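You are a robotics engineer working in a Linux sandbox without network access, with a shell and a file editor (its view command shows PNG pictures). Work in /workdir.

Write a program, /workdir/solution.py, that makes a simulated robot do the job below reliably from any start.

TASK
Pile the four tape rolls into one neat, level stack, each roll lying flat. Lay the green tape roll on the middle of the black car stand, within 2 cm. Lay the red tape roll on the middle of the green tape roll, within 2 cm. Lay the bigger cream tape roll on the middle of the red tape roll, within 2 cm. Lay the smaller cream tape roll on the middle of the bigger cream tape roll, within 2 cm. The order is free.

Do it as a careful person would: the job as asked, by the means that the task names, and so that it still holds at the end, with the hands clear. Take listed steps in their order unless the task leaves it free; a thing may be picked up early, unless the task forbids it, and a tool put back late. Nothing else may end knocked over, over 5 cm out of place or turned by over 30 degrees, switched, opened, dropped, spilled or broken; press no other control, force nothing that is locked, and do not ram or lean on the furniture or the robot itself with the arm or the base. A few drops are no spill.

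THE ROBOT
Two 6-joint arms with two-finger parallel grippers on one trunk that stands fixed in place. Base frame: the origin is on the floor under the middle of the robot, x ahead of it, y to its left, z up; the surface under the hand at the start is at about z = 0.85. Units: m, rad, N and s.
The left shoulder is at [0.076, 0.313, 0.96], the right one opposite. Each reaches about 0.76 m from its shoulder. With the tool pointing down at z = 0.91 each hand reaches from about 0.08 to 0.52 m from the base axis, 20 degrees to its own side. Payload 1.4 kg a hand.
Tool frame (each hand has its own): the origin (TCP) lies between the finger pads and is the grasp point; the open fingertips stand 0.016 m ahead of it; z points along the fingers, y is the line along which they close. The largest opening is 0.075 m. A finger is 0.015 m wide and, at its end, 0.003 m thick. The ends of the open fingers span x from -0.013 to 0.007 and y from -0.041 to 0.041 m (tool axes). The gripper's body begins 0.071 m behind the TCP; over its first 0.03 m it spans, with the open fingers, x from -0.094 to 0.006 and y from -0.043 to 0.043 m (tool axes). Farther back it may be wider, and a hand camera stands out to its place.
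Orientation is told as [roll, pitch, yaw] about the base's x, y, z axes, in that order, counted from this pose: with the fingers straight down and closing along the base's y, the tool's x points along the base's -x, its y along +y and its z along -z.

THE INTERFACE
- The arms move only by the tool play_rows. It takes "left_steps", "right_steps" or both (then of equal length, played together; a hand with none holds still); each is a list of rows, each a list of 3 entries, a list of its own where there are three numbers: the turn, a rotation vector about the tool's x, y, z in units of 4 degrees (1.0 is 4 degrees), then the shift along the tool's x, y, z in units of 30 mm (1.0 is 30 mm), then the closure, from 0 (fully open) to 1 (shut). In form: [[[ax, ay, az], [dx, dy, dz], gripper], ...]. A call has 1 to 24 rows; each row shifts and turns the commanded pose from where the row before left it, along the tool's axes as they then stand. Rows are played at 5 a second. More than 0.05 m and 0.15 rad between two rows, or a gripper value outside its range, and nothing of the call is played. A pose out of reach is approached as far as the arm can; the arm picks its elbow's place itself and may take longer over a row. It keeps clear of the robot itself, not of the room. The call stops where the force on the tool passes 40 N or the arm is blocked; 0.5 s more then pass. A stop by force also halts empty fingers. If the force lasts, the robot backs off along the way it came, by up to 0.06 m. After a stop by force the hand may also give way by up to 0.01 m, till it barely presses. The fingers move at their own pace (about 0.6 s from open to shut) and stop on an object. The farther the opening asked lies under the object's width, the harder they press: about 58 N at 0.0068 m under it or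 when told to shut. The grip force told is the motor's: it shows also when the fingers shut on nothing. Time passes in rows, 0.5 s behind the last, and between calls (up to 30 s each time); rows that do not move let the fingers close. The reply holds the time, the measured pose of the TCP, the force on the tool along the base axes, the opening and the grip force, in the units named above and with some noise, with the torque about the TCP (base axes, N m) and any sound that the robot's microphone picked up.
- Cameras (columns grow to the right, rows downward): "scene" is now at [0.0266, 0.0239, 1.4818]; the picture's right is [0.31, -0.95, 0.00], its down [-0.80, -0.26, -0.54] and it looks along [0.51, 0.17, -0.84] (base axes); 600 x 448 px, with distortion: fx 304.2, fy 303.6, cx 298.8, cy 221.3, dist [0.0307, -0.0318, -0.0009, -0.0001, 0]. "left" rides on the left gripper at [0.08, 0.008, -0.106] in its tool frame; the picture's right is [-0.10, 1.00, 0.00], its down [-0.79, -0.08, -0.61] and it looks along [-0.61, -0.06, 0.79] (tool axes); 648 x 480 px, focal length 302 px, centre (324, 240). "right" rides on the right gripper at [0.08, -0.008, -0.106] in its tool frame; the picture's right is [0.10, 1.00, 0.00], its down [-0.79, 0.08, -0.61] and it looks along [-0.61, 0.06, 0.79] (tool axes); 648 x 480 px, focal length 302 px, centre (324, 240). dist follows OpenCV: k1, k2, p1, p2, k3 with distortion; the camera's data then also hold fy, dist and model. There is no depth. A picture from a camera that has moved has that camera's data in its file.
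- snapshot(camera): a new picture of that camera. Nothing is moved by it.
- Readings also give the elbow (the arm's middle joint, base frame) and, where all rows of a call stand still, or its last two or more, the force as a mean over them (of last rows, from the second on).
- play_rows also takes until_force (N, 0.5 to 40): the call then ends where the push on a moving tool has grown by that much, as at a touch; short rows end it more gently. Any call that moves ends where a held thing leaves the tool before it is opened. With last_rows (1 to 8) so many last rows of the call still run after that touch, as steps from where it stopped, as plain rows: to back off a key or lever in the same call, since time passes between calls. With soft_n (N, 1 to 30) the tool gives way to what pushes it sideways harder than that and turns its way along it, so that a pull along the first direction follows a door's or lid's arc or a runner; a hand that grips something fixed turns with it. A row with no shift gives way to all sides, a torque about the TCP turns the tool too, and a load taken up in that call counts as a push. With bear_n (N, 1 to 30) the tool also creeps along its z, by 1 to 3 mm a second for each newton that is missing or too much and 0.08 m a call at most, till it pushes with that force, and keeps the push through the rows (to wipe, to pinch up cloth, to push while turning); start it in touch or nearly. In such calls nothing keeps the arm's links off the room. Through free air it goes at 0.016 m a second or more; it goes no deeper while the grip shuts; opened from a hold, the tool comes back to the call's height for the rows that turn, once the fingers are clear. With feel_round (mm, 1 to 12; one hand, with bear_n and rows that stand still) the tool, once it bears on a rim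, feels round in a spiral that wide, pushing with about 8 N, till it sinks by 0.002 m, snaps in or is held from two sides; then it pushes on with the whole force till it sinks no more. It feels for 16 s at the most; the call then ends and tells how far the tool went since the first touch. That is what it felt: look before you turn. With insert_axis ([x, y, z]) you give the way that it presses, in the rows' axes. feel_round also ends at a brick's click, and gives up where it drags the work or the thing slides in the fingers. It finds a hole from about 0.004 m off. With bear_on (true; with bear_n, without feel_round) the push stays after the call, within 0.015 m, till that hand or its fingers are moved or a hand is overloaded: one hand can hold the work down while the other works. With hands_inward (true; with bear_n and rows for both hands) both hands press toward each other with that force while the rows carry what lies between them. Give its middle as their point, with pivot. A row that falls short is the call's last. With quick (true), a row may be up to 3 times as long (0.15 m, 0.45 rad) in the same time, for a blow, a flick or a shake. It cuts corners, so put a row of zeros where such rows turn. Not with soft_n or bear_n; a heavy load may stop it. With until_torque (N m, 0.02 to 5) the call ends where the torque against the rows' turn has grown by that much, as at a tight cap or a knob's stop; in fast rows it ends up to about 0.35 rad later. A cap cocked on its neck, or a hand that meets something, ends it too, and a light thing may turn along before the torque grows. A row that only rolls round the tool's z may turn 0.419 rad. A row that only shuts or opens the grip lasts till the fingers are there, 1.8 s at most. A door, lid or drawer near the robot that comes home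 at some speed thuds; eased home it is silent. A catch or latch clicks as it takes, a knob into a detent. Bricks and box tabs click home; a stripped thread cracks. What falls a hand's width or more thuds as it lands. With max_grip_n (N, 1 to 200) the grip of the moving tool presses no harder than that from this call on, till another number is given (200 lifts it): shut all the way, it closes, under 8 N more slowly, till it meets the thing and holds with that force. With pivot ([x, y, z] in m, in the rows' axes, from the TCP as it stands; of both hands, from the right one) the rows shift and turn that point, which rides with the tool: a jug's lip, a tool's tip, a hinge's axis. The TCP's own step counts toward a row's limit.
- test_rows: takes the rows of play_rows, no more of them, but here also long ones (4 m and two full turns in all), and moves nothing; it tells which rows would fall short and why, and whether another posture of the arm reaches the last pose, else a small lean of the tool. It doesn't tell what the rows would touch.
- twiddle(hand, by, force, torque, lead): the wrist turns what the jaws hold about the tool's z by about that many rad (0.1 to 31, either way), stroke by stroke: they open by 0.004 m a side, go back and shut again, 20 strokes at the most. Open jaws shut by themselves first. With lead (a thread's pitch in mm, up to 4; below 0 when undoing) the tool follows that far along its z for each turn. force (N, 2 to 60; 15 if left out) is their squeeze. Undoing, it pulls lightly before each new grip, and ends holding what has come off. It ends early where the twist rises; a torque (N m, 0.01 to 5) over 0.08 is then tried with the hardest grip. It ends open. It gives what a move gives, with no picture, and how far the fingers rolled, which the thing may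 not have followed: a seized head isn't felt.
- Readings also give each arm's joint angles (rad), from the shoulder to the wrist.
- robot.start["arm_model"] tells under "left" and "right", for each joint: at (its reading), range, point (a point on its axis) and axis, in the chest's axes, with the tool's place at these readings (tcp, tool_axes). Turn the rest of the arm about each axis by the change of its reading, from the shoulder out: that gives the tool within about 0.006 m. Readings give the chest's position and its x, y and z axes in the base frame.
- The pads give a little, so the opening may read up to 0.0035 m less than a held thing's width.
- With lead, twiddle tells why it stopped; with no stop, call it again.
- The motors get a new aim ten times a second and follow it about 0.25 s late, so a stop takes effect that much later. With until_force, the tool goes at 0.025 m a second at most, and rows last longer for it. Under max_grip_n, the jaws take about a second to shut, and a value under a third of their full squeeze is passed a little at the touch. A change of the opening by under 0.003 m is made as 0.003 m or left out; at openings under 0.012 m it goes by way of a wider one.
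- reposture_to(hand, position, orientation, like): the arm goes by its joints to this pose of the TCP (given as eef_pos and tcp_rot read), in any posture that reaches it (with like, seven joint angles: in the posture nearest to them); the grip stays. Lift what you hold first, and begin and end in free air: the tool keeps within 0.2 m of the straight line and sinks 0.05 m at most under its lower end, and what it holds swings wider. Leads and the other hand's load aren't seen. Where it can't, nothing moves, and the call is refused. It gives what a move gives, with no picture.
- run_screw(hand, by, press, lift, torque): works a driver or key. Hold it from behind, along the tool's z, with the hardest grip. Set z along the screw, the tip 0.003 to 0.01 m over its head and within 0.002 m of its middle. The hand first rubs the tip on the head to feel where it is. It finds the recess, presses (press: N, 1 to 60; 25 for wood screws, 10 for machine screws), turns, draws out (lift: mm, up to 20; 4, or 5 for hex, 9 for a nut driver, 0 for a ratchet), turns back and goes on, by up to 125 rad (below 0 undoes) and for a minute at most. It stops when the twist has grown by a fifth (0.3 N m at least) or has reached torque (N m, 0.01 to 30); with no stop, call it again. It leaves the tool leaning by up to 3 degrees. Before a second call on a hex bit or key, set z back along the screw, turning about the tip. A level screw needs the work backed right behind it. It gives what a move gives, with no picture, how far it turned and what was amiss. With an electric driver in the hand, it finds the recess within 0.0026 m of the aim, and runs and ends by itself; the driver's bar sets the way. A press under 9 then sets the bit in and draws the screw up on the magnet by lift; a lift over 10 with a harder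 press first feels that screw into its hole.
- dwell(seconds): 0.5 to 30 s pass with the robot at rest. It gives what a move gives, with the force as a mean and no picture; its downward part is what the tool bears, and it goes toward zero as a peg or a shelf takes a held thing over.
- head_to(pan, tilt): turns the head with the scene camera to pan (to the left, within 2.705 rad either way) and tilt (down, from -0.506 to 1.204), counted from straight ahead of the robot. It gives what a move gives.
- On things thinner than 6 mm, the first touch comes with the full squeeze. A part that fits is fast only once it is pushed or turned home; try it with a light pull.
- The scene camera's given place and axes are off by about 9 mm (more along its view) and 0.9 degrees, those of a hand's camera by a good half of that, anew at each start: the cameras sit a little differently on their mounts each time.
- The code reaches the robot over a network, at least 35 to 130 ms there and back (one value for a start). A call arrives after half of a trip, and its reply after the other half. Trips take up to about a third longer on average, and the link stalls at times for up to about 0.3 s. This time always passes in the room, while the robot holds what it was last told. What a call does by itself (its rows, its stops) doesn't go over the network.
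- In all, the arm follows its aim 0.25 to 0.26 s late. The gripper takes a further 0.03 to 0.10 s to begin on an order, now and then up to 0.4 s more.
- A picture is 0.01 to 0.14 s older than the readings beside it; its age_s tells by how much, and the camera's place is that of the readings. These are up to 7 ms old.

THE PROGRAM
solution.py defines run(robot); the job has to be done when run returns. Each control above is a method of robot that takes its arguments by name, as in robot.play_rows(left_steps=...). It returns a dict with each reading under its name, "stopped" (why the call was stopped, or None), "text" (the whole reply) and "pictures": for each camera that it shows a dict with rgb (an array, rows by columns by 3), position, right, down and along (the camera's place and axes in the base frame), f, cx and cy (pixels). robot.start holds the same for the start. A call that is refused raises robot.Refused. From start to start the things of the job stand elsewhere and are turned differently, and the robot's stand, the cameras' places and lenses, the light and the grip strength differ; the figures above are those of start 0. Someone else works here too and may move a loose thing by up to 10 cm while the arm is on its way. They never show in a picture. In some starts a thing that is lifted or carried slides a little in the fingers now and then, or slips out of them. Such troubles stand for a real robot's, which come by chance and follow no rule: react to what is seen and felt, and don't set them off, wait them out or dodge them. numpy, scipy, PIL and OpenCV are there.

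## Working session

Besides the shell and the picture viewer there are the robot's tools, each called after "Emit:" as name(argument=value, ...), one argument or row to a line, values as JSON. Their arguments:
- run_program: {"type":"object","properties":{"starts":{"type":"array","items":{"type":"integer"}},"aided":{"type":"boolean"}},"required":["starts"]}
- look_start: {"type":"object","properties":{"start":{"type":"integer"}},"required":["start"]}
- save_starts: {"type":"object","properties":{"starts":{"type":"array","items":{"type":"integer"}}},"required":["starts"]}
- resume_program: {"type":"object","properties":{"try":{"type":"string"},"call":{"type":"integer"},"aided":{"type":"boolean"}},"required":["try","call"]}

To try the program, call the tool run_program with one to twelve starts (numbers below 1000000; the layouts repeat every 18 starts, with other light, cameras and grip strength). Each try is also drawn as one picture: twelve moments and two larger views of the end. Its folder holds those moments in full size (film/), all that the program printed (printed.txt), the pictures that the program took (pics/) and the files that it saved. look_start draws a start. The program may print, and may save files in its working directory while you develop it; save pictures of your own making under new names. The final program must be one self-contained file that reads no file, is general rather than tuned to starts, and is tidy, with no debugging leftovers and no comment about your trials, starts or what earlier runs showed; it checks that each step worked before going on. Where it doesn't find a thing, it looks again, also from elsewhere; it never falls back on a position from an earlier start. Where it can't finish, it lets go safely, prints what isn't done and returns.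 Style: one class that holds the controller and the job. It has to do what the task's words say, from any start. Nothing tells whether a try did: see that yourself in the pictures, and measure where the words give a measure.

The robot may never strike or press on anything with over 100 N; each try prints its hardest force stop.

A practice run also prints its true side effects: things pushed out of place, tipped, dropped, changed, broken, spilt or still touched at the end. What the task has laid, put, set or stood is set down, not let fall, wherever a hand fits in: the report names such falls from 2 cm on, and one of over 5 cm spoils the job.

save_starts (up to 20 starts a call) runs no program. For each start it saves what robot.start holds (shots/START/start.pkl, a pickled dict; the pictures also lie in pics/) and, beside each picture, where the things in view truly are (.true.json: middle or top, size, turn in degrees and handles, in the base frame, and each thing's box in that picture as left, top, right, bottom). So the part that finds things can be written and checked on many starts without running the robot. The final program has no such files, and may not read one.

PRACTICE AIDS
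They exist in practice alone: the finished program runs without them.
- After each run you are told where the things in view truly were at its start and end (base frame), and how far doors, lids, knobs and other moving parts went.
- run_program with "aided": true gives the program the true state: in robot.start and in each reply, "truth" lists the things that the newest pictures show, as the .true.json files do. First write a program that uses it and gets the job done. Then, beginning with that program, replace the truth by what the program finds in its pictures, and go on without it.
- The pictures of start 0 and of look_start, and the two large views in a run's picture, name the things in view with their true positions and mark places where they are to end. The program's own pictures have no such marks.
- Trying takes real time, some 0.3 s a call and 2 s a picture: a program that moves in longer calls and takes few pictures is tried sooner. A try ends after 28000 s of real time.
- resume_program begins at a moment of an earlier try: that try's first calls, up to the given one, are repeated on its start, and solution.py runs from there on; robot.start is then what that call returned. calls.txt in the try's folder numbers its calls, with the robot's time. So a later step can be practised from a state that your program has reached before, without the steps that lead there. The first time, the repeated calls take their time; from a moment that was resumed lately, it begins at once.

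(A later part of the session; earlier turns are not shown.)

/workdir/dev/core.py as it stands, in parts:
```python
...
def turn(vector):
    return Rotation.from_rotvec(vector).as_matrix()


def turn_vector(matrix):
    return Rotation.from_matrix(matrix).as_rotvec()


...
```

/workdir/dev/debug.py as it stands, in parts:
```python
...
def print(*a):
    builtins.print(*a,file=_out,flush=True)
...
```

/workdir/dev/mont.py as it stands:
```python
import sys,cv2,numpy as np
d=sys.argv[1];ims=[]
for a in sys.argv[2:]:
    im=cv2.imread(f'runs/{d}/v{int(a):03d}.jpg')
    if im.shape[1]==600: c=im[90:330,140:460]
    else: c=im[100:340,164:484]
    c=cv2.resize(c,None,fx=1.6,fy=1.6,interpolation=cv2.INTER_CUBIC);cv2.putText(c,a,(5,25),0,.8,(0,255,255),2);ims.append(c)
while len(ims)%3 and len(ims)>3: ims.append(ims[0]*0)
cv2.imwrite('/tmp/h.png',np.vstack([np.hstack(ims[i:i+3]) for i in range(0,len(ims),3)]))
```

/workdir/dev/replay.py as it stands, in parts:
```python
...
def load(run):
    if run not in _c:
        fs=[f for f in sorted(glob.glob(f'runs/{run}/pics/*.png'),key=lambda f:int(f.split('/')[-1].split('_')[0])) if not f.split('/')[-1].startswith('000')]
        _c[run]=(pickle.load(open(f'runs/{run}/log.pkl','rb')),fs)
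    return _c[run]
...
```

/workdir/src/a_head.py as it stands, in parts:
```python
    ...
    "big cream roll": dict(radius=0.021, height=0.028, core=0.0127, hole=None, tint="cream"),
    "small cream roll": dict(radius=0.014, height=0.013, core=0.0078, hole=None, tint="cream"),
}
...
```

```bash
cd /workdir && awk '/#4[5-9] /{p=1} /#85 /{p=0} p' runs/011_start15/out.txt | cut -c1-200 | sed 's/small cream roll/s/; s/ shown / sh /' | head -90
```

```text
 #45 call 155 t=183 scene [('i', 0.414, -0.06, 0.911), ('c', 0.412, -0.06, 0.876), ('i', 0.413, -0.061, 0.93), ('m', 0.412, -0.06, 0.954), ('l', 0.693, -0.134, 0.856)]
    scene 3 car s [ 0.408 -0.068  0.902] 0.81/0.90 | green [ 0.409 -0.068  0.911] 0.00/0.00 | red r [ 0.409 -0.069  0.93 ] 0.00/0.00 | big c [ 0.408 -0.069  0.954] 0.00/0.00 | small [ 0.688 -0.14   0.
  plan s right tilt 43 swing 0
  gap 0.054 -> 0.0541 0.1
 #46 call 158 t=192 right tcp [ 0.6573 -0.1496  0.9479] F [-3.9, -1.2, 0.3] gap 0.0541
    s: [ 0.7016 -0.1352  0.8423] d [ 14.    5.2 -14.2] sl 0 sup 0.97 sh 1.00 sc 0.93 lean [ 0.  -2.1 -0. ] mount [0.1 2.  1. ]
  plan s right tilt 46 swing 0
 #47 call 163 t=210 right tcp [ 0.6969 -0.1369  0.8738] F [2.7, 1.3, 1.0] gap 0.0541
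    s: [ 0.7117 -0.1343  0.8463] d [10.2  0.9  4. ] sl 0 sup 0.84 sh 1.00 sc 0.44 lean [-0.  -2.8  0. ] 
 #48 call 168 t=219 right tcp [ 0.6893 -0.1401  0.8801] F [5.1, 1.8, -1.1] gap 0.0541
    s: [ 0.7163 -0.1339  0.8493] d [4.6 0.3 3.1] sl 0 sup 0.96 sh 1.00 sc 0.75 lean [ 0.  -3.3 -0. ] 
 #49 call 172 t=222 right tcp [ 0.691  -0.1399  0.8729] F [-5.1, -1.1, 0.2] gap 0.0541
    s: [ 0.7185 -0.1335  0.8487] d [ 2.2  0.5 -0.7] sl 0 sup 0.95 sh 1.00 sc 0.75 lean [-0.1 -3.2  0.1] 
 #50 call 176 t=225 right tcp [ 0.694  -0.1395  0.8835] F [-1.3, -0.7, 0.9] gap 0.0541
    s: [ 0.7148 -0.1351  0.8479] d [-3.7 -1.6 -0.8] sl 0 sup 0.88 sh 1.00 sc 0.75 lean [-0.1 -3.2  0.1] 
 #51 call 180 t=229 right tcp [ 0.7005 -0.1393  0.8559] F [1.0, 0.9, 1.5] gap 0.0541
Looking again: the s is not where it was.
 #52 call 185 t=248 scene [('i', 0.414, -0.06, 0.911), ('c', 0.412, -0.06, 0.876), ('i', 0.413, -0.061, 0.93), ('m', 0.412, -0.06, 0.954), ('l', 0.693, -0.134, 0.856)]
    scene 3 car s [ 0.409 -0.068  0.902] 0.81/0.90 | green [ 0.411 -0.068  0.911] 0.00/0.00 | red r [ 0.41  -0.069  0.93 ] 0.00/0.00 | big c [ 0.409 -0.068  0.954] 0.00/0.00 | small [ 0.689 -0.14   0.
  plan s right tilt 46 swing -0
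  gap 0.054 -> 0.0541 0.1
 #53 call 189 t=258 right tcp [ 0.6604 -0.1484  0.9481] F [-4.8, -1.9, 0.0] gap 0.0541
    s: [ 0.7028 -0.1353  0.8422] d [ 14.1   4.4 -14.3] sl 0 sup 0.98 sh 1.00 sc 0.98 lean [ 0.1 -2.2 -0.1] mount [0.1 2.  1. ]
  plan s right tilt 46 swing 0
 #54 call 195 t=273 right tcp [ 0.6959 -0.1374  0.8734] F [-6.8, -1.3, 0.2] gap 0.0541
    s: [ 0.7169 -0.1324  0.848 ] d [14.1  2.9  5.8] sl 0 sup 0.93 sh 1.00 sc 0.39 lean [ 0.2 -3.4 -0.2] 
 #55 call 199 t=276 right tcp [ 0.6863 -0.14    0.8804] F [-3.9, -1.4, -1.1] gap 0.0541
    s: [ 0.7148 -0.1335  0.849 ] d [-2.1 -1.1  1. ] sl 0 sup 0.97 sh 1.00 sc 0.39 lean [ 0.2 -3.4 -0.2] 
 #56 call 203 t=279 right tcp [ 0.688  -0.1404  0.8797] F [4.2, 0.9, -0.9] gap 0.0541
    s: [ 0.717  -0.1337  0.8492] d [ 2.2 -0.2  0.2] sl 0 sup 0.95 sh 1.00 sc 0.39 lean [ 0.1 -2.9 -0.1] 
 #57 call 207 t=282 right tcp [ 0.6879 -0.1412  0.8804] F [1.4, 0.4, -1.3] gap 0.0541
    s: [ 0.7183 -0.1342  0.8491] d [ 1.4 -0.4 -0. ] sl 0 sup 0.96 sh 1.00 sc 0.39 lean [ 0.2 -2.7 -0.2] 
 #58 call 211 t=286 right tcp [ 0.6999 -0.1396  0.8586] F [-3.5, -0.7, 1.3] gap 0.0541
    s: [ 0.7202 -0.1351  0.8482] d [ 1.9 -0.9 -0.9] sl 0 sup 0.86 sh 1.00 sc 0.39 lean [ 0.2 -2.9 -0.2] 
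 #59 call 215 t=290 right tcp [ 0.7018 -0.1394  0.8587] F [2.1, 0.3, -1.1] gap 0.0541
    s: [ 0.7196 -0.1351  0.8485] d [-0.6  0.   0.2] sl 0 sup 0.85 sh 1.00 sc 0.39 lean [ 0.1 -3.2 -0.1] 
 #60 call 219 t=293 right tcp [ 0.6986 -0.141   0.8579] F [-3.1, 0.2, 0.7] gap 0.0541
    s: [ 0.7159 -0.1359  0.8475] d [-3.7 -0.8 -0.9] sl 0 sup 0.92 sh 1.00 sc 0.39 lean [ 0.2 -3.2 -0.2] 
 #61 call 223 t=296 right tcp [ 0.6947 -0.1412  0.8596] F [0.3, 0.2, -1.6] gap 0.0541
    s: [ 0.718  -0.1345  0.8488] d [2.1 1.4 1.3] sl 0 sup 0.93 sh 1.00 sc 0.39 lean [ 0.4 -3.  -0.4] 
Looking again: the fingers don't get round the s.
 #62 call 228 t=315 scene [('i', 0.414, -0.06, 0.911), ('c', 0.412, -0.06, 0.876), ('i', 0.413, -0.061, 0.93), ('m', 0.412, -0.06, 0.954), ('l', 0.693, -0.134, 0.856)]
    scene 3 car s [ 0.412 -0.067  0.902] 0.81/0.90 | green [ 0.413 -0.067  0.911] 0.00/0.00 | red r [ 0.412 -0.068  0.93 ] 0.00/0.00 | big c [ 0.412 -0.068  0.954] 0.00/0.00 | small [ 0.691 -0.139  0.
  plan s right tilt 46 swing 0
  gap 0.054 -> 0.0541 0.0
 #63 call 232 t=325 right tcp [ 0.6616 -0.1491  0.9479] F [-4.8, -1.2, -0.4] gap 0.0541
    s: [ 0.7033 -0.1357  0.8423] d [ 12.    3.8 -14.2] sl 0 sup 0.98 sh 1.00 sc 0.99 lean [ 0.1 -2.  -0.1] mount [-0.4  1.7  1.4]
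  plan s right tilt 46 swing 0
 #64 call 240 t=352 right tcp [ 0.6925 -0.1383  0.8755] F [-1.8, 0.1, -1.7] gap 0.0541
    s: [ 0.7173 -0.1327  0.849 ] d [14.1  2.9  6.7] sl 0 sup 0.95 sh 1.00 sc 0.56 lean [ 0.1 -3.1 -0.1] 
 #65 call 244 t=355 right tcp [ 0.691  -0.1388  0.8728] F [7.3, 1.1, 0.3] gap 0.0541
    s: [ 0.7123 -0.1345  0.8445] d [-5.  -1.8 -4.4] sl 0 sup 0.94 sh 1.00 sc 0.63 lean [ 0.3 -3.6 -0.3] 
 #66 call 248 t=358 right tcp [ 0.6887 -0.1401  0.8868] F [5.4, 1.0, 1.2] gap 0.0541
    s: [ 0.7142 -0.1345  0.8484] d [1.8 0.  3.9] sl 0 sup 0.98 sh 1.00 sc 0.74 lean [ 0.2 -3.4 -0.2] 
 #67 call 252 t=362 right tcp [ 0.6903 -0.1407  0.8786] F [1.7, -0.4, -0.7] gap 0.0541
    s: [ 0.7174 -0.1345  0.8491] d [ 3.2 -0.   0.7] sl 0 sup 0.93 sh 1.00 sc 0.74 lean [ 0.1 -3.1 -0.1] 
 #68 call 256 t=366 right tcp [ 0.6979 -0.1397  0.8588] F [-3.8, -0.1, 1.4] gap 0.0541
    s: [ 0.72   -0.1348  0.8484] d [ 2.6 -0.3 -0.7] sl 0 sup 0.85 sh 1.00 sc 0.74 lean [ 0.1 -3.3 -0.1] 
 #69 call 260 t=369 right tcp [ 0.698  -0.1407  0.8611] F [-11.6, -2.2, 0.1] gap 0.0541
    s: [ 0.7188 -0.1354  0.8476] d [-1.3 -0.6 -0.8] sl 0 sup 0.90 sh 1.00 sc 0.74 lean [ 0.1 -3.4 -0.1] 
 #70 call 264 t=372 right tcp [ 0.6979 -0.1406  0.8584] F [5.1, 0.6, 0.2] gap 0.0541
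    s: [ 0.7132 -0.1368  0.847 ] d [-5.5 -1.4 -0.6] sl 0 sup 0.89 sh 1.00 sc 0.74 lean [ 0.1 -3.5 -0.1] 
 #71 call 268 t=375 right tcp [ 0.6974 -0.1409  0.8589] F [5.3, 1.3, -0.2] gap 0.0541
Looking again: the s is not where it was.
 #72 call 273 t=394 scene [('i', 0.414, -0.06, 0.911), ('c', 0.412, -0.06, 0.876), ('i', 0.413, -0.061, 0.93), ('m', 0.412, -0.06, 0.954), ('l', 0.693, -0.134, 0.856)]
    scene 3 car s [ 0.414 -0.067  0.902] 0.81/0.90 | green [ 0.416 -0.067  0.911] 0.00/0.00 | red r [ 0.415 -0.068  0.93 ] 0.00/0.00 | big c [ 0.414 -0.068  0.954] 0.00/0.00 | small [ 0.694 -0.139  0.
  plan s right tilt 46 swing -0
  gap 0.054 -> 0.0541 0.0
 #73 call 277 t=405 right tcp [ 0.6637 -0.1487  0.9474] F [-0.2, -0.6, 1.2] gap 0.0541
    s: [ 0.7043 -0.1346  0.8439] d [ 10.6   4.7 -12.6] sl 0 sup 0.97 sh 1.00 sc 0.90 lean [ 0.  -2.5 -0. ] mount [0.2 1.9 1.4]
  plan s right tilt 46 swing -0
 #74 call 283 t=417 right tcp [ 0.6942 -0.1367  0.8731] F [6.8, 1.3, -0.9] gap 0.0541
    s: [ 0.7204 -0.1315  0.8521] d [16.   3.   8.2] sl 0 sup 0.95 sh 1.00 sc 0.42 lean [ 0.5 -2.3 -0.4] 
 #75 call 287 t=421 right tcp [ 0.6926 -0.1387  0.8846] F [-10.1, -3.3, -1.0] gap 0.0541
    s: [ 0.7155 -0.1354  0.8477] d [-4.9 -3.9 -4.4] sl 0 sup 0.95 sh 1.00 sc 0.74 lean [ 0.1 -3.2 -0.1] 
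 #76 call 291 t=424 right tcp [ 0.6876 -0.1427  0.8764] F [-2.4, -0.1, -2.3] gap 0.0541
    s: [ 0.7178 -0.1353  0.8492] d [2.3 0.1 1.5] sl 0 sup 0.95 sh 1.00 sc 0.74 lean [ 0.1 -3.3 -0.1] 
 #77 call 295 t=427 right tcp [ 0.6875 -0.1431  0.8844] F [2.2, 0.7, 0.3] gap 0.0541
    s: [ 0.7158 -0.1356  0.8485] d [-2.  -0.3 -0.7] sl 0 sup 0.98 sh 1.00 sc 0.74 lean [ 0.1 -3.3 -0.1] 
 #78 call 299 t=430 right tcp [ 0.6968 -0.1405  0.8609] F [-4.0, -0.8, 1.0] gap 0.0541
    s: [ 0.7163 -0.1353  0.8475] d [ 0.6  0.3 -1. ] sl 0 sup 0.93 sh 1.00 sc 0.74 lean [ 0.  -3.4 -0. ] 
 #79 call 303 t=434 right tcp [ 0.6963 -0.1402  0.8607] F [-7.7, -2.1, -0.1] gap 0.0541
    s: [ 0.7159 -0.1349  0.8471] d [-0.4  0.4 -0.3] sl 0 sup 0.90 sh 1.00 sc 0.74 lean [-0.  -3.3  0. ] 
 #80 call 307 t=436 right tcp [ 0.6978 -0.1394  0.8579] F [-3.2, -1.0, 0.4] gap 0.0541
    s: [ 0.7162 -0.1346  0.8473] d [0.3 0.3 0.2] sl 0 sup 0.87 sh 1.00 sc 0.74 lean [ 0.1 -3.2 -0.1] 
 #81 call 311 t=440 right tcp [ 0.6972 -0.1395  0.8585] F [-0.8, -0.4, 0.4] gap 0.0541
    s: [ 0.7163 -0.1344  0.8479] d [0.1 0.1 0.6] sl 0 sup 0.92 sh 1.00 sc 0.74 lean [ 0.2 -3.2 -0.2] 
Looking again: the fingers don't get round the s.
 #82 call 316 t=458 scene [('i', 0.414, -0.06, 0.911), ('c', 0.412, -0.06, 0.876), ('i', 0.413, -0.061, 0.93), ('m', 0.412, -0.06, 0.954), ('l', 0.693, -0.134, 0.856)]
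    scene 3 car s [ 0.416 -0.065  0.902] 0.81/0.90 | green [ 0.417 -0.065  0.911] 0.00/0.00 | red r [ 0.416 -0.066  0.93 ] 0.00/0.00 | big c [ 0.415 -0.066  0.954] 0.00/0.00 | small [ 0.695 -0.137  0.
```

```bash
cd /workdir && awk '/#5[0-9] /{p=1} /#66 /{p=0} p' runs/011_start6/out.txt | cut -c1-240 | sed 's/small cream roll/s/; s/ shown / sh /' | head -40; python3 - <<'EOF'
import cv2,numpy as np
ims=[cv2.imread(f'/workdir/runs/011_start6/v{k:03d}.jpg') for k in (1,57,58,59)]
cv2.imwrite('/tmp/h.png',np.vstack([np.hstack(ims[:2]),np.hstack(ims[2:])]))
EOF
```

```text
 #50 call 167 t=271 right tcp [ 0.3266 -0.1341  1.0616] F [0.7, 0.7, 1.1] gap 0.0259
    held [ 0.3258 -0.1348  1.051 ] in tool [ 9.  -0.1  5.7] n [-0.792  0.021 -0.61 ] tilt 1.7 sup 0.84
    big cream roll: [ 0.3436 -0.1172  0.9613] d [-2.2  4.   7.3] sl 0 sup 0.93 sh 0.92 sc 1.08 lean [ 0.4  1.8 -0.5] mount [ 3.5  2.6 -1.3]
 #51 call 172 t=276 right tcp [ 0.3453 -0.1166  1.0126] F [-0.9, -0.2, -0.8] gap 0.0259
    held [ 0.3442 -0.1171  1.002 ] in tool [ 9.2 -0.   5.5] n [-0.793  0.018 -0.609] tilt 0.1 sup 0.67
    big cream roll: [ 0.3441 -0.119   0.9614] d [ 0.5 -1.8  0.1] sl 0 sup 0.82 sh 1.00 sc 1.08 lean [ 0.5  2.  -0.5] 
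 #52 call 175 t=278 right tcp [ 0.3463 -0.1181  0.9988] F [-0.3, 0.5, 2.5] gap 0.0259
    held [ 0.3462 -0.118   0.9883] in tool [8.4 0.  6.4] n [-0.789  0.013 -0.614] tilt 0.5 sup 0.83
    big cream roll: [ 0.3435 -0.1185  0.9613] d [-0.6  0.4 -0.1] sl 0 sup 0.67 sh 1.00 sc 1.08 lean [ 0.3  1.6 -0.3] 
 #53 call 179 t=282 right tcp [ 0.3441 -0.1181  0.9996] F [-2.2, -1.4, -2.3] gap 0.0259
    held [ 0.344 -0.118  0.989] in tool [ 8.4 -0.   6.5] n [-0.79   0.014 -0.612] tilt 0.4 sup 0.81
    big cream roll: [ 0.3426 -0.1182  0.9614] d [-1.   0.4  0.1] sl 0 sup 0.79 sh 1.00 sc 1.08 lean [ 0.3  1.3 -0.3] 
 #54 call 181 t=283 right tcp [ 0.3446 -0.1172  0.9982] F [1.4, -0.3, 1.0] gap 0.0259
    held [ 0.3447 -0.1169  0.9875] in tool [8.3 0.  6.6] n [-0.792  0.012 -0.61 ] tilt 0.3 sup 0.76
    big cream roll: [ 0.3421 -0.1178  0.9613] d [-0.5  0.3 -0.1] sl 0 sup 0.76 sh 0.96 sc 1.08 lean [ 0.2  1.1 -0.2] 
 #55 call 183 t=284 right tcp [ 0.3438 -0.117   0.9925] F [1.4, -0.2, 3.7] gap 0.0259
    held [ 0.3437 -0.1167  0.9819] in tool [8.5 0.1 6.4] n [-0.793  0.016 -0.608] tilt 0.6 sup 0.81
    big cream roll: [ 0.3415 -0.117   0.9616] d [-0.5  0.8  0.3] sl 0 sup 0.67 sh 0.46 sc 1.08 lean [ 0.1  1.2 -0. ] 
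  gap 0.054 -> 0.0541 0.0
 #56 call 186 t=288 right tcp [ 0.345  -0.1175  1.0256] F [-0.9, -1.4, -4.0] gap 0.0541
    s: [ 0.3504 -0.1134  0.9814] d [ 7.  4. -0.] sl 0 sup 0.87 sh 1.00 sc 0.95 lean [ 0.3  0.9 -0.3] mount [ 3.5  2.6 -1.3]
    big cream roll: [ 0.3427 -0.1177  0.9621] d [ 1.2 -0.7  0.5] sl 0 sup 0.64 sh 0.64 sc 1.08 lean [ 0.3  0.9 -0.3] 
Looking again: the s lies 9 mm off its place.
 #57 call 189 t=293 scene [('i', 0.342, -0.121, 0.911), ('c', 0.338, -0.126, 0.876), ('i', 0.345, -0.123, 0.93), ('m', 0.348, -0.122, 0.954), ('l', 0.351, -0.12, 0.974)]
    scene 3 
 #58 call 192 t=296 scene [('i', 0.342, -0.121, 0.911), ('c', 0.338, -0.126, 0.876), ('i', 0.345, -0.123, 0.93), ('m', 0.348, -0.122, 0.954), ('l', 0.351, -0.12, 0.974)]
The big cream roll is no longer in its place.
The red roll is no longer in its place.
The green roll is no longer in its place.
    scene 0 car s [ 0.801 -0.093  0.902] 0.48/0.56 | small [ 0.415 -0.154  0.857] 1.05/0.55
 #59 call 195 t=300 scene [('i', 0.342, -0.121, 0.911), ('c', 0.338, -0.126, 0.876), ('i', 0.345, -0.123, 0.93), ('m', 0.348, -0.122, 0.954), ('l', 0.351, -0.12, 0.974)]
    scene 0 
 #60 call 197 t=303 left tcp [0.4384 0.3017 1.0703] F [-4.6, 0.5, -4.0] gap 0.0682
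 #61 call 199 t=306 left tcp [0.4223 0.1107 1.0715] F [-2.5, 2.0, -1.8] gap 0.0682
 #62 call 201 t=308 left tcp [0.2821 0.0993 1.0699] F [2.5, -1.0, 1.8] gap 0.0682
 #63 call 204 t=315 right tcp [ 0.4374 -0.3021  1.0714] F [-4.1, -0.9, -3.2] gap 0.0541
 #64 call 206 t=317 right tcp [ 0.4233 -0.1081  1.0722] F [-4.7, -2.9, -4.0] gap 0.0541
 #65 call 208 t=320 right tcp [ 0.2829 -0.0997  1.0676] F [3.3, 1.1, 2.7] gap 0.0541
Looking again: the green roll is not to be seen.
```

View /tmp/h.png

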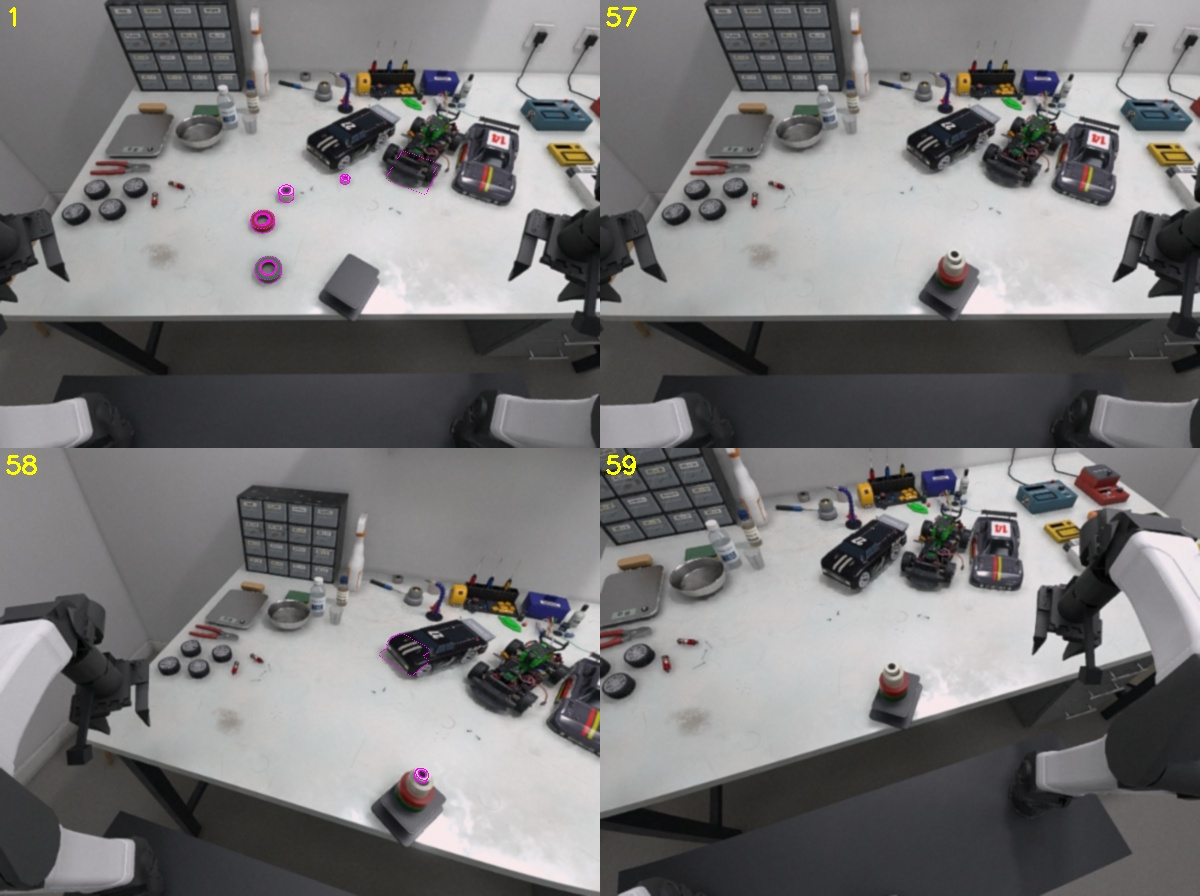

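```bash
cd /workdir && cat dev/raw.py; python3 dev/mont.py 011_start6 52 54 55 56 43 44; grep -n "lies on\|lies " runs/011_start6/out.txt | head; awk '/#4[1-4] /{p=1} /#45 /{p=0} p' runs/011_start6/out.txt | cut -c1-200
```

```text
# raw.py RUN x0 y0 x1 y1 zoom k...  -> /tmp/h.png : raw crops of the k-th looks
import cv2,glob,numpy as np,sys
d=sys.argv[1];x0,y0,x1,y1=map(int,sys.argv[2:6]);z=float(sys.argv[6])
fs=[f for f in sorted(glob.glob(f'runs/{d}/pics/*.png'),key=lambda f:int(f.split('/')[-1].split('_')[0])) if not f.split('/')[-1].startswith('000')]
ims=[]
for k in sys.argv[7:]:
    im=cv2.imread(fs[int(k)-1])[y0:y1,x0:x1].astype(np.float32)
    im=np.clip(im*220/np.percentile(im,97),0,255).astype(np.uint8)
    im=cv2.resize(im,None,fx=z,fy=z,interpolation=cv2.INTER_CUBIC);cv2.putText(im,k,(5,25),0,.8,(0,255,255),2);ims.append(im)
while len(ims)%3 and len(ims)>3: ims.append(ims[0]*0)
cv2.imwrite('/tmp/h.png',np.vstack([np.hstack(ims[i:i+3]) for i in range(0,len(ims),3)]))
51:The green roll lies on the car stand, 6 mm off its middle.
83:The red roll lies on the green roll, 3 mm off its middle.
125:The big cream roll lies on the red roll, 2 mm off its middle.
167:Looking again: the small cream roll lies 9 mm off its place.
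 #41 call 140 t=230 left tcp [ 0.3484 -0.1165  0.9632] F [0.5, -1.1, 0.7] gap 0.0381
    held [ 0.3501 -0.1189  0.9532] in tool [4.1 0.1 9.6] n [-0.629  0.    -0.778] tilt 0.5 sup 0.84
    red roll: [ 0.3488 -0.119   0.9285] d [-0.1  0.   0. ] sl 0 sup 0.86 shown 0.43 sc 0.72 lean [-2.7 -0.8  1. ] 
  gap 0.068 -> 0.0682 0.1
 #42 call 144 t=235 left tcp [ 0.3483 -0.117   1.0215] F [-4.2, 4.5, -2.3] gap 0.0682
    big cream roll: [ 0.3501 -0.1203  0.9518] d [ 1.  -1.8 -1.9] sl 0 sup 0.88 shown 1.00 sc 1.22 lean [-2.8 -0.9  1.1] mount [-0.4 -5.5  5.9]
    red roll: [ 0.348  -0.1195  0.9287] d [-0.8 -0.5  0.2] sl 0 sup 0.95 shown 0.31 sc 0.72 lean [-2.8 -0.9  1.1] 
The big cream roll lies on the red roll, 2 mm off its middle.
 #43 call 146 t=240 scene [('i', 0.342, -0.121, 0.911), ('c', 0.338, -0.126, 0.876), ('i', 0.345, -0.123, 0.93), ('m', 0.347, -0.123, 0.954), ('l', 0.686, -0.151, 0.856)]
    scene 3 car s [ 0.337 -0.122  0.902] 0.47/0.77 | green [ 0.342 -0.118  0.912] 0.00/0.00 | red r [ 0.344 -0.12   0.931] 0.00/0.00 | big c [ 0.346 -0.121  0.954] 0.00/0.00 | small [ 0.688 -0.144  0.
  plan small cream roll right tilt 43 swing 0
  gap 0.054 -> 0.055 0.0
 #44 call 149 t=248 right tcp [ 0.6573 -0.153   0.9494] F [-8.1, -2.9, -2.1] gap 0.055
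    small cream roll: [ 0.6882 -0.1462  0.8593] d [-0.  -2.3  2.8] sl 0 sup 0.92 shown 1.00 sc 1.06 lean [ 0.6  3.1 -0.6] mount [ 3.5  2.6 -1.3]
  plan small cream roll right tilt 46 swing -0
```

View /tmp/h.png

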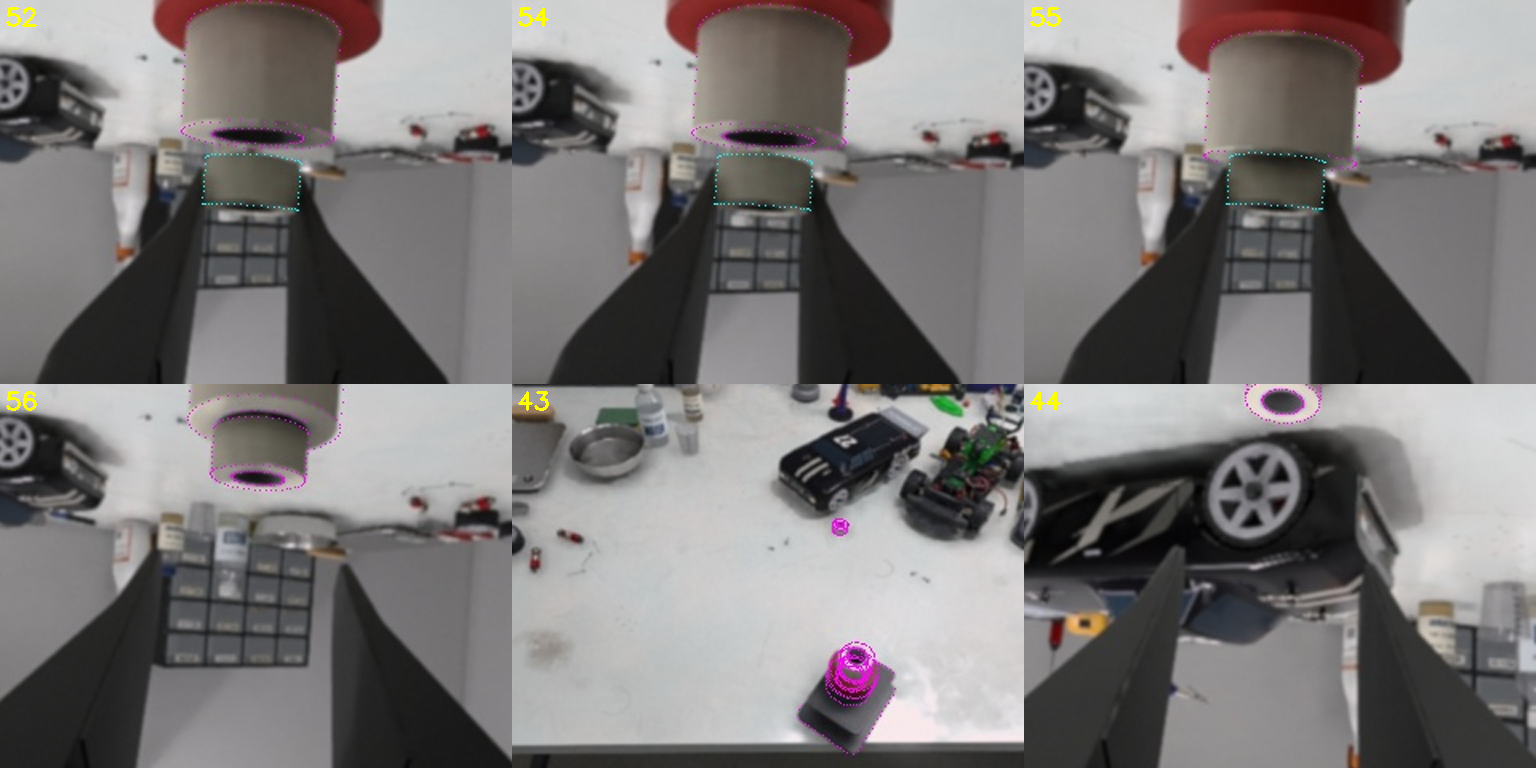

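```bash
cd /workdir && cat > dev/slides.py <<'EOF'
import sys,glob,pickle,numpy as np
np.set_printoptions(precision=3,suppress=True)
for d in sorted(sum((glob.glob(f'runs/{r}_start*') for r in sys.argv[1:]),[]),key=lambda s:int(s.split('start')[1])):
    L=pickle.load(open(d+'/log.pkl','rb'));out=[]
    for a,b in zip(L,L[1:]):
        if a['held'] and b['held']:
            dp=np.linalg.norm(a['held']['at']-b['held']['at'])*1e3; da=np.degrees(np.arccos(min(1,a['held']['pose'][:,2]@b['held']['pose'][:,2])))
            if dp>2.5 or da>4: out.append(f"#{a['k']}{a['held']['name'][0]} {dp:.0f}mm {da:.0f}deg")
    sc=[l for l in L if l['cam']=='scene' and l['truth']]
    mv=[]
    for a,b in zip(sc,sc[1:]):
        A=[t for t in a['truth'] if 'tape' in t['name'] or 'stand' in t['name']];B=[t for t in b['truth'] if 'tape' in t['name'] or 'stand' in t['name']]
        if len(A)==len(B):
            for x,y in zip(A,B):
                x0,y0=np.array(x['centre']),np.array(y['centre'])
                if np.linalg.norm(x0-y0)>0.004 and abs(x0[2]-y0[2])<0.01: mv.append(f"#{b['k']} {x['name'][:4]} {x0[:2]}->{y0[:2]}")
    print(d[5:],out,mv)
EOF
python3 dev/slides.py 005 006 011; awk '/#2[5-9] /{p=1} /#31 /{p=0} p' runs/011_start7/out.txt | cut -c1-200
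```

```text
005_start0 ['#37b 4mm 1deg'] []
011_start1 ['#42b 3mm 0deg'] []
011_start2 ['#24r 3mm 0deg', '#38b 5mm 0deg'] ['#4 insu [0.417 0.166]->[0.411 0.239]']
005_start3 [] ['#19 insu [0.543 0.217]->[0.567 0.124]']
005_start4 ['#40b 3mm 3deg'] []
011_start5 ['#24r 5mm 0deg'] []
011_start6 ['#37b 3mm 1deg', '#49s 8mm 6deg'] []
011_start7 ['#21r 3mm 0deg', '#36r 3mm 0deg'] ['#43 insu [ 0.5   -0.042]->[ 0.496 -0.037]']
005_start8 ['#19r 6mm 0deg'] []
011_start9 ['#37b 4mm 0deg'] []
011_start10 ['#8g 4mm 0deg', '#31b 3mm 1deg'] ['#4 insu [0.372 0.03 ]->[ 0.441 -0.034]']
011_start11 ['#7g 4mm 0deg'] []
006_start12 ['#39b 5mm 0deg'] ['#21 insu [0.544 0.201]->[0.518 0.251]']
006_start13 [] ['#4 insu [0.391 0.133]->[0.362 0.221]']
006_start14 ['#41b 4mm 1deg'] []
011_start15 [] []
011_start16 ['#34b 5mm 1deg'] []
006_start17 ['#10g 3mm 1deg', '#25r 3mm 0deg', '#39b 5mm 1deg', '#40b 6mm 2deg', '#53s 3mm 1deg'] ['#4 insu [0.417 0.208]->[0.446 0.134]', '#19 car  [0.434 0.021]->[0.431 0.016]']
 #25 call 88 t=107 left tcp [ 0.4921 -0.0425  0.9549] F [-2.7, 1.9, -2.7] gap 0.0595
    held [ 0.4934 -0.0435  0.9453] in tool [3.9 0.  8.9] n [-0.559 -0.    -0.829] tilt 0.8 sup 0.86
    green roll: [ 0.4956 -0.0428  0.9175] d [ 1.   0.6 -0.5] sl 0 sup 0.98 shown 0.33 sc 1.00 lean [-0.2  2.2  0.1] 
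 #26 call 92 t=110 left tcp [ 0.4936 -0.0427  0.9509] F [3.0, -3.7, 1.7] gap 0.0595
    held [ 0.4951 -0.0438  0.9412] in tool [3.8 0.1 9. ] n [-0.561 -0.    -0.828] tilt 0.5 sup 0.88
    green roll: [ 0.4958 -0.0422  0.9179] d [0.2 0.7 0.4] sl 0 sup 0.95 shown 0.31 sc 1.00 lean [ 0.1  2.2 -0.1] 
 #27 call 96 t=113 left tcp [ 0.4952 -0.0415  0.9569] F [5.3, -4.9, 2.6] gap 0.0595
    held [ 0.4968 -0.0427  0.9472] in tool [3.7 0.1 9.1] n [-0.559 -0.002 -0.829] tilt 0.1 sup 0.88
    green roll: [ 0.496  -0.0421  0.9174] d [ 0.2  0.1 -0.5] sl 0 sup 0.93 shown 0.47 sc 1.00 lean [-0.1  2.1  0. ] 
 #28 call 98 t=115 left tcp [ 0.4971 -0.0438  0.9472] F [5.0, -5.0, 3.1] gap 0.0595
    held [ 0.4992 -0.0453  0.9375] in tool [3.5 0.2 9.4] n [-0.548 -0.    -0.836] tilt 1.5 sup 0.81
    green roll: [ 0.4956 -0.0425  0.9172] d [-0.4 -0.4 -0.2] sl 0 sup 0.95 shown 0.32 sc 1.00 lean [-0.1  2.1  0. ] 
  gap 0.075 -> 0.0746 0.1
 #29 call 102 t=120 left tcp [ 0.4972 -0.0437  0.9957] F [-6.4, 4.9, -2.3] gap 0.0746
    red roll: [ 0.5    -0.0458  0.9363] d [ 0.9 -1.4 -1. ] sl 0 sup 0.96 shown 1.00 sc 0.86 lean [-0.2  2.7  0.1] mount [ 6.3  1.5 -6.5]
    green roll: [ 0.4947 -0.0408  0.9184] d [-0.9  1.7  1.2] sl 0 sup 0.85 shown 0.31 sc 1.00 lean [-0.2  2.7  0.1] 
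Looking again: the red roll lies 7 mm off its place.
 #30 call 105 t=127 scene [('i', 0.495, -0.037, 0.911), ('c', 0.494, -0.036, 0.876), ('i', 0.5, -0.042, 0.93), ('m', 0.681, 0.149, 0.864), ('l', 0.646, -0.06, 0.856)]
    scene 1 car s [ 0.495 -0.042  0.902] 0.89/0.85 | green [ 0.495 -0.043  0.912] 0.00/0.00 | red r [ 0.502 -0.047  0.931] 0.84/1.00 | big c [0.682 0.145 0.864] 0.90/0.87 | small [ 0.649 -0.065  0.856
  plan red roll right tilt 24 swing 0
  gap 0.075 -> 0.075 0.0
```

```bash
cd /workdir && python3 - <<'EOF'
import pickle
d=pickle.load(open('shots/0/start.pkl','rb'))
print(d['arm_model']['right'])
EOF
cat > dev/lead.py <<'EOF'
import sys,glob,pickle
exec(open('dev/core.py').read())
np.set_printoptions(precision=1,suppress=True,linewidth=170)
M=pickle.load(open('shots/0/start.pkl','rb'))['arm_model']
def jac(side,q):
    m=M[side];R=np.eye(3);p=np.zeros(3);P=[];A=[]
    for j,a in zip(m['joints'],q):
        pt=R@np.array(j['point'])+p;ax=R@np.array(j['axis']);T=turn(ax*(a-j['at']))
        R=T@R;p=T@(p-pt)+pt;P.append(pt);A.append(ax)
    tcp=R@np.array(m['tcp'])+p
    return np.array([np.r_[np.cross(A[i],tcp-P[i]),A[i]] for i in (0,1,3,4,5,6)]).T
def lead(side,q,aim,read):
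    return np.linalg.solve(jac(side,q),np.r_[aim[0]-read[0],turn_vector(aim[1]@read[1].T)])
idx=[0,1,3,4,5,6]
def rows(d):
    out=[]
    for side,n,a0,r0,aims,r1,F,q0,q1,call,held in pickle.load(open(d+'/plays.pkl','rb')):
        if q1[3]<0.8 or q0[3]<0.8: continue
        l0=lead(side,q0,a0,r0);l1=lead(side,q1,aims[-1],r1);dq=(np.array(q1)-q0)[idx]
        out.append(dict(side=side,n=n,l0=l0*1e3,l1=l1*1e3,dq=dq*1e3,q=np.array(q1)[idx],call=call,held=held,dp=(r1[0]-r0[0])*1e3,da=(aims[-1][0]-a0[0])*1e3,p=r1[0]))
    return out
if __name__=='__main__':
  for d in sys.argv[1:]:
    for r in rows('runs/'+d)[:60]:
        print(r['call'],r['side'][0],r['n'],'dq',r['dq'][:4].round(0),'lead',r['l1'][:4].round(0),'dp',r['dp'],'da',r['da'])
EOF
python3 dev/lead.py 011_start7
```

```text
{'at': [-0.00489, 0.46635, 0.0, 1.62961, 1.04371, 1.57638, -0.00541], 'range': [[-2.58309, 3.01942], [-1.53589, 2.05949], [0.0, 0.0], [0.03491, 3.05433], [-1.53589, 1.53589], [0.03491, 3.10669], [-2.05949, 2.05949]], 'point': [[0.06, -0.3, -0.0409], [0.08, -0.3001, 0.0], [0.08, -0.3001, 0.0], [0.1987, -0.3007, 0.2358], [0.4408, -0.3019, 0.1649], [0.4804, -0.3021, 0.091], [0.441, -0.3021, 0.0556]], 'axis': [[0.0, 0.0, 1.0], [0.0049, 1.0, 0.0], [0.0, 0.0, 0.0], [0.0049, 1.0, 0.0], [0.0049, 1.0, 0.0], [-1.0, 0.0049, -0.0019], [0.0019, -0.0055, -1.0]], 'slides': [False, False, False, False, False, False, False], 'tcp': [0.3972, -0.3028, -0.0755], 'tool_axes': [[-1.0, -0.0005, -0.0019], [-0.0005, 1.0, -0.0055], [0.0019, -0.0055, -1.0]]}Traceback (most recent call last):
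  File "/workdir/dev/lead.py", line 24, in <module>
    for r in rows('runs/'+d)[:60]:
             ~~~~^^^^^^^^^^^
  File "/workdir/dev/lead.py", line 19, in rows
    l0=lead(side,q0,a0,r0);l1=lead(side,q1,aims[-1],r1);dq=(np.array(q1)-q0)[idx]
  File "/workdir/dev/lead.py", line 13, in lead
    return np.linalg.solve(jac(side,q),np.r_[aim[0]-read[0],turn_vector(aim[1]@read[1].T)])
                           ~~~^^^^^^^^
  File "/workdir/dev/lead.py", line 7, in jac
    for j,a in zip(m['joints'],q):
                   ~^^^^^^^^^^
KeyError: 'joints'
```

```bash
cd /workdir && python3 - <<'EOF'
s=open('dev/lead.py').read()
s=s.replace("for j,a in zip(m['joints'],q):","for j,a in zip([dict(point=a,axis=b,at=c) for a,b,c in zip(m['point'],m['axis'],m['at'])],q):")
open('dev/lead.py','w').write(s)
EOF
python3 dev/lead.py 011_start7 | sed -n 1,70p
```

```text
1 l 9 dq [-908. -229.  242. -274.] lead [-11.   8.   6. -12.] dp [ -4.7 225.1 -11. ] da [ -3.7 228.  -13.9]
2 r 5 dq [   0.  -19. -126.  159.] lead [ -0. -17.  -7.   9.] dp [-0.5  0.1 38.2] da [ 0.   0.2 45.3]
3 r 8 dq [-513. -622.  312.   38.] lead [-9. -3.  2.  2.] dp [-126.2 -119.6   96.8] da [-128.2 -120.1   90. ]
7 l 4 dq [ 0.  0.  0. -2.] lead [-11.   7.   5. -11.] dp [ 0.   0.  -0.1] da [0. 0. 0.]
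8 l 12 dq [ 824.  267.  122. -696.] lead [-1.  9. -7. -6.] dp [ 153.8 -235.4  -76.2] da [ 156.  -238.9  -73.8]
10 l 2 dq [  3. 103. -19. -53.] lead [ -2.   4. -12.  -4.] dp [ 13.4  -5.8 -27.1] da [ 14.6  -5.3 -24. ]
11 l 4 dq [ -3.  40.  14. -75.] lead [-3.  3. 12. -6.] dp [ 10.9  -2.  -13.8] da [  4.4  -0.2 -21.2]
12 l 3 dq [  0.   0.  50. -31.] lead [ -1.  -9.  12. -10.] dp [ -8.1   2.8 -12.7] da [-6.5  1.8 -7.4]
13 l 2 dq [ 2.  0. -3. 12.] lead [ -1. -10.  -6.  -0.] dp [-1.8  0.2  0. ] da [ 1.6 -1.   5.3]
15 l 2 dq [ -2.   0. -35.  25.] lead [-4. -6. -2.  2.] dp [ 5.7 -1.1  8.9] da [3.8 0.1 5.9]
16 l 2 dq [-2.  0.  2. -6.] lead [ -4. -10.  13.  -8.] dp [ 0.2  0.3 -0.4] da [-1.9  1.2 -3. ]
17 l 2 dq [ 0.  0. 19. -8.] lead [ -4. -15.  13. -13.] dp [-3.6  1.6 -4.9] da [-2.1  0.9 -2.6]
19 l 2 dq [-3.  0.  0.  1.] lead [ -3. -12.  -1.  -3.] dp [0.2 1.  0. ] da [1.8 0.1 2.5]
20 l 2 dq [ 0.  0. -9.  9.] lead [-2. -8. -8. -0.] dp [ 0.5 -0.2  2. ] da [ 1.6 -0.9  2.5]
21 l 2 dq [  1.   0. -10.   2.] lead [-2. -5. -5.  1.] dp [ 2.6 -1.1  2.9] da [ 1.1 -0.7  0.5]
23 l 2 dq [ 2.  0.  0. -2.] lead [-2. -7.  8. -7.] dp [-0.2 -0.9  0.1] da [-1.9 -0.1 -2.3]
24 l 2 dq [ 0. -2. 10. -5.] lead [ -2. -11.  14. -13.] dp [-1.5  0.7 -2.5] da [-1.7  0.8 -2.4]
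26 l 5 dq [  2.  18.  63. -98.] lead [ -3.   9.  10. -13.] dp [  0.   -0.8 -18.4] da [ -0.3  -0.4 -24.9]
27 l 2 dq [ -2.  12.  16. -28.] lead [ -2.   7.  12. -13.] dp [ 0.4  0.4 -6.7] da [-0.3  0.4 -6.5]
29 l 4 dq [ 2.  0.  3. -3.] lead [-4.  7.  8. -8.] dp [-0.6 -0.6 -1. ] da [0. 0. 0.]
30 l 6 dq [  0. -44. -85. 152.] lead [  0. -14. -15.   9.] dp [-3.3  1.1 30.7] da [ 1.  -1.2 44.2]
32 l 15 dq [  345.   480. -1079.   567.] lead [ 4. 10. -5.  1.] dp [  36.2 -199.5   97.1] da [  32.6 -200.4   84.5]
36 l 2 dq [0. 0. 0. 0.] lead [  2.  10. -11.   2.] dp [-0.1  0.  -0.1] da [-1.2 -0.3  0.2]
38 l 4 dq [  1.   1.  61. -54.] lead [  2. -16.  30. -30.] dp [ -0.8  -0.8 -16.8] da [ -0.9  -0.3 -14.3]
39 l 2 dq [ 0. -1.  0.  0.] lead [  2. -17.  22. -22.] dp [0.  0.1 0.2] da [-0.1  0.5  2.5]
40 l 2 dq [0. 0. 0. 2.] lead [  2. -16.  13. -13.] dp [-0.1  0.3  0.1] da [-0.1  0.4  2.3]
42 l 3 dq [  2. -23.  56. -54.] lead [  4. -12.  14.  -8.] dp [ 0.3 -1.3 -2.2] da [-1.1 -0.4 -5.3]
44 l 2 dq [  0. -16.  32. -28.] lead [ 6. -6. 11.  0.] dp [-0.2  0.   0. ] da [-1.5  0.5 -2.9]
46 l 2 dq [ 0.  0. -2.  8.] lead [ 5. -7.  2.  2.] dp [-1.3  0.6 -0.3] da [0.  0.  2.8]
47 l 4 dq [0. 0. 0. 0.] lead [ 6. -7.  2.  2.] dp [0.4 0.5 0. ] da [0. 0. 0.]
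48 l 7 dq [  -2.    0. -182.  173.] lead [  1.  11. -12.  13.] dp [-2.2  2.3 46.6] da [-0.5  4.  41.4]
53 l 4 dq [0. 0. 0. 1.] lead [-7. 10. -8.  3.] dp [0.1 0.1 0.1] da [0. 0. 0.]
54 l 13 dq [ 664.  712. -454. -569.] lead [  3.  20.  -5. -14.] dp [ 283.8 -191.9  -67.8] da [ 286.9 -196.6  -73.9]
56 l 3 dq [  5. 117. -75. -35.] lead [ -1.  24. -25.  -1.] dp [ 23.3  -5.1 -26.3] da [ 25.3  -2.9 -22.8]
57 l 5 dq [  0.  46.  21. -82.] lead [-0. 18. -3. -3.] dp [ 10.7  -1.6 -21.8] da [  5.6  -1.  -26.8]
58 l 2 dq [  0.   0.  47. -28.] lead [ 0.  3. -6. -3.] dp [ -6.7   0.9 -13.8] da [-5.1  0.6 -5. ]
59 l 3 dq [  0.  -2. -14.  18.] lead [  1.   2. -24.  13.] dp [0.3 0.3 3.6] da [ 1.6 -0.3  8.8]
61 l 2 dq [  0.   0. -37.  28.] lead [  1.   6. -19.  12.] dp [ 3.5 -0.2  9.8] da [2.  0.4 5.9]
62 l 2 dq [-2.  0.  2. -5.] lead [ 2.  2.  3. -3.] dp [0.9 0.3 0. ] da [-1.5  0.6 -3.9]
63 l 2 dq [  2.   0.  28. -16.] lead [-1. -6.  4. -8.] dp [-3.9 -0.3 -7.8] da [-2.4  0.3 -3.9]
65 l 2 dq [-2.  0. -7.  7.] lead [  1.  -2. -14.   5.] dp [-0.1  1.1  1. ] da [1.5 0.3 4.2]
66 l 2 dq [  0.   0. -21.  12.] lead [ -0.   4. -13.  10.] dp [ 3.1 -1.4  6.9] da [ 1.6 -0.8  3.2]
67 l 2 dq [ 2.  0. 10. -9.] lead [-1.  0. -4.  2.] dp [-1.   0.3 -3. ] da [-1.5  0.6 -3.7]
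69 l 5 dq [ -2.   4.  65. -85.] lead [-1. 18. -0. -3.] dp [  0.6   0.6 -15.7] da [ -0.6   0.7 -25.7]
70 l 3 dq [  0.   8.  26. -35.] lead [ 1. 15.  6. -7.] dp [ -0.2   0.4 -10.1] da [ -1.2   0.1 -10. ]
72 l 4 dq [  0.   4.   7. -11.] lead [-2. 13. -2.  6.] dp [ 0.2 -0.8 -2.3] da [0. 0. 0.]
73 l 6 dq [  2. -23. -89. 135.] lead [ -1. -17. -10.   2.] dp [-3.4  0.5 27.7] da [ 1.7 -0.9 46.5]
75 l 16 dq [ 515.  -24. -412.  405.] lead [  1.  12. -14.   8.] dp [-106.5 -246.   116.6] da [-109.7 -247.2  102.4]
77 l 4 dq [  0. 108. -87.  -9.] lead [  1.  13. -13.  -4.] dp [ 15.3 -13.7 -24.5] da [ 17.1 -15.3 -24.1]
78 l 5 dq [  1.   5.  84. -91.] lead [  2.   3.  10. -14.] dp [  4.1  -4.2 -22.7] da [  1.9  -3.4 -24.5]
79 l 2 dq [  4.   0.  29. -15.] lead [  0. -10.  11. -17.] dp [-3.   0.1 -8.4] da [-2.2  0.8 -1.8]
80 l 2 dq [  0.   0. -19.  17.] lead [ -2.  -4. -10.  -1.] dp [-0.1  0.2  4.4] da [0.8 0.7 6.6]
82 l 3 dq [  0.   0.  37. -40.] lead [ -1.  -6.   8. -12.] dp [ 1.8 -0.9 -8.7] da [  1.2  -0.3 -12.4]
83 l 2 dq [  0.   0.  21. -18.] lead [ -3. -12.  10. -14.] dp [-1.3 -0.2 -6. ] da [-0.6  0.6 -3.7]
84 l 2 dq [0. 0. 2. 0.] lead [ -3. -13.   4.  -8.] dp [0.6 0.6 0.2] da [0.7 0.8 2.3]
86 l 2 dq [-2.  0. -7.  7.] lead [ -4.  -5. -11.   1.] dp [0.5 0.7 1.4] da [1.6 0.2 2. ]
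87 l 2 dq [-2.  0. -6.  4.] lead [ -4.   2. -21.   6.] dp [0.4 0.1 1.4] da [ 1.1 -0.5  0.6]
89 l 2 dq [  0.   0. -17.   3.] lead [ -6.  13. -19.   8.] dp [ 2.2 -1.2  5.8] da [ 1.8 -0.1 -1.3]
90 l 2 dq [ -1.   2.  28. -24.] lead [-6.  5. -4.  0.] dp [ 0.2  0.  -7.4] da [-0.4  1.1 -7.1]
91 l 2 dq [ 0. -2.  7. -2.] lead [-7. -1. -2. -3.] dp [-0.9  1.2 -2.4] da [-0.6  1.1  0.3]
```

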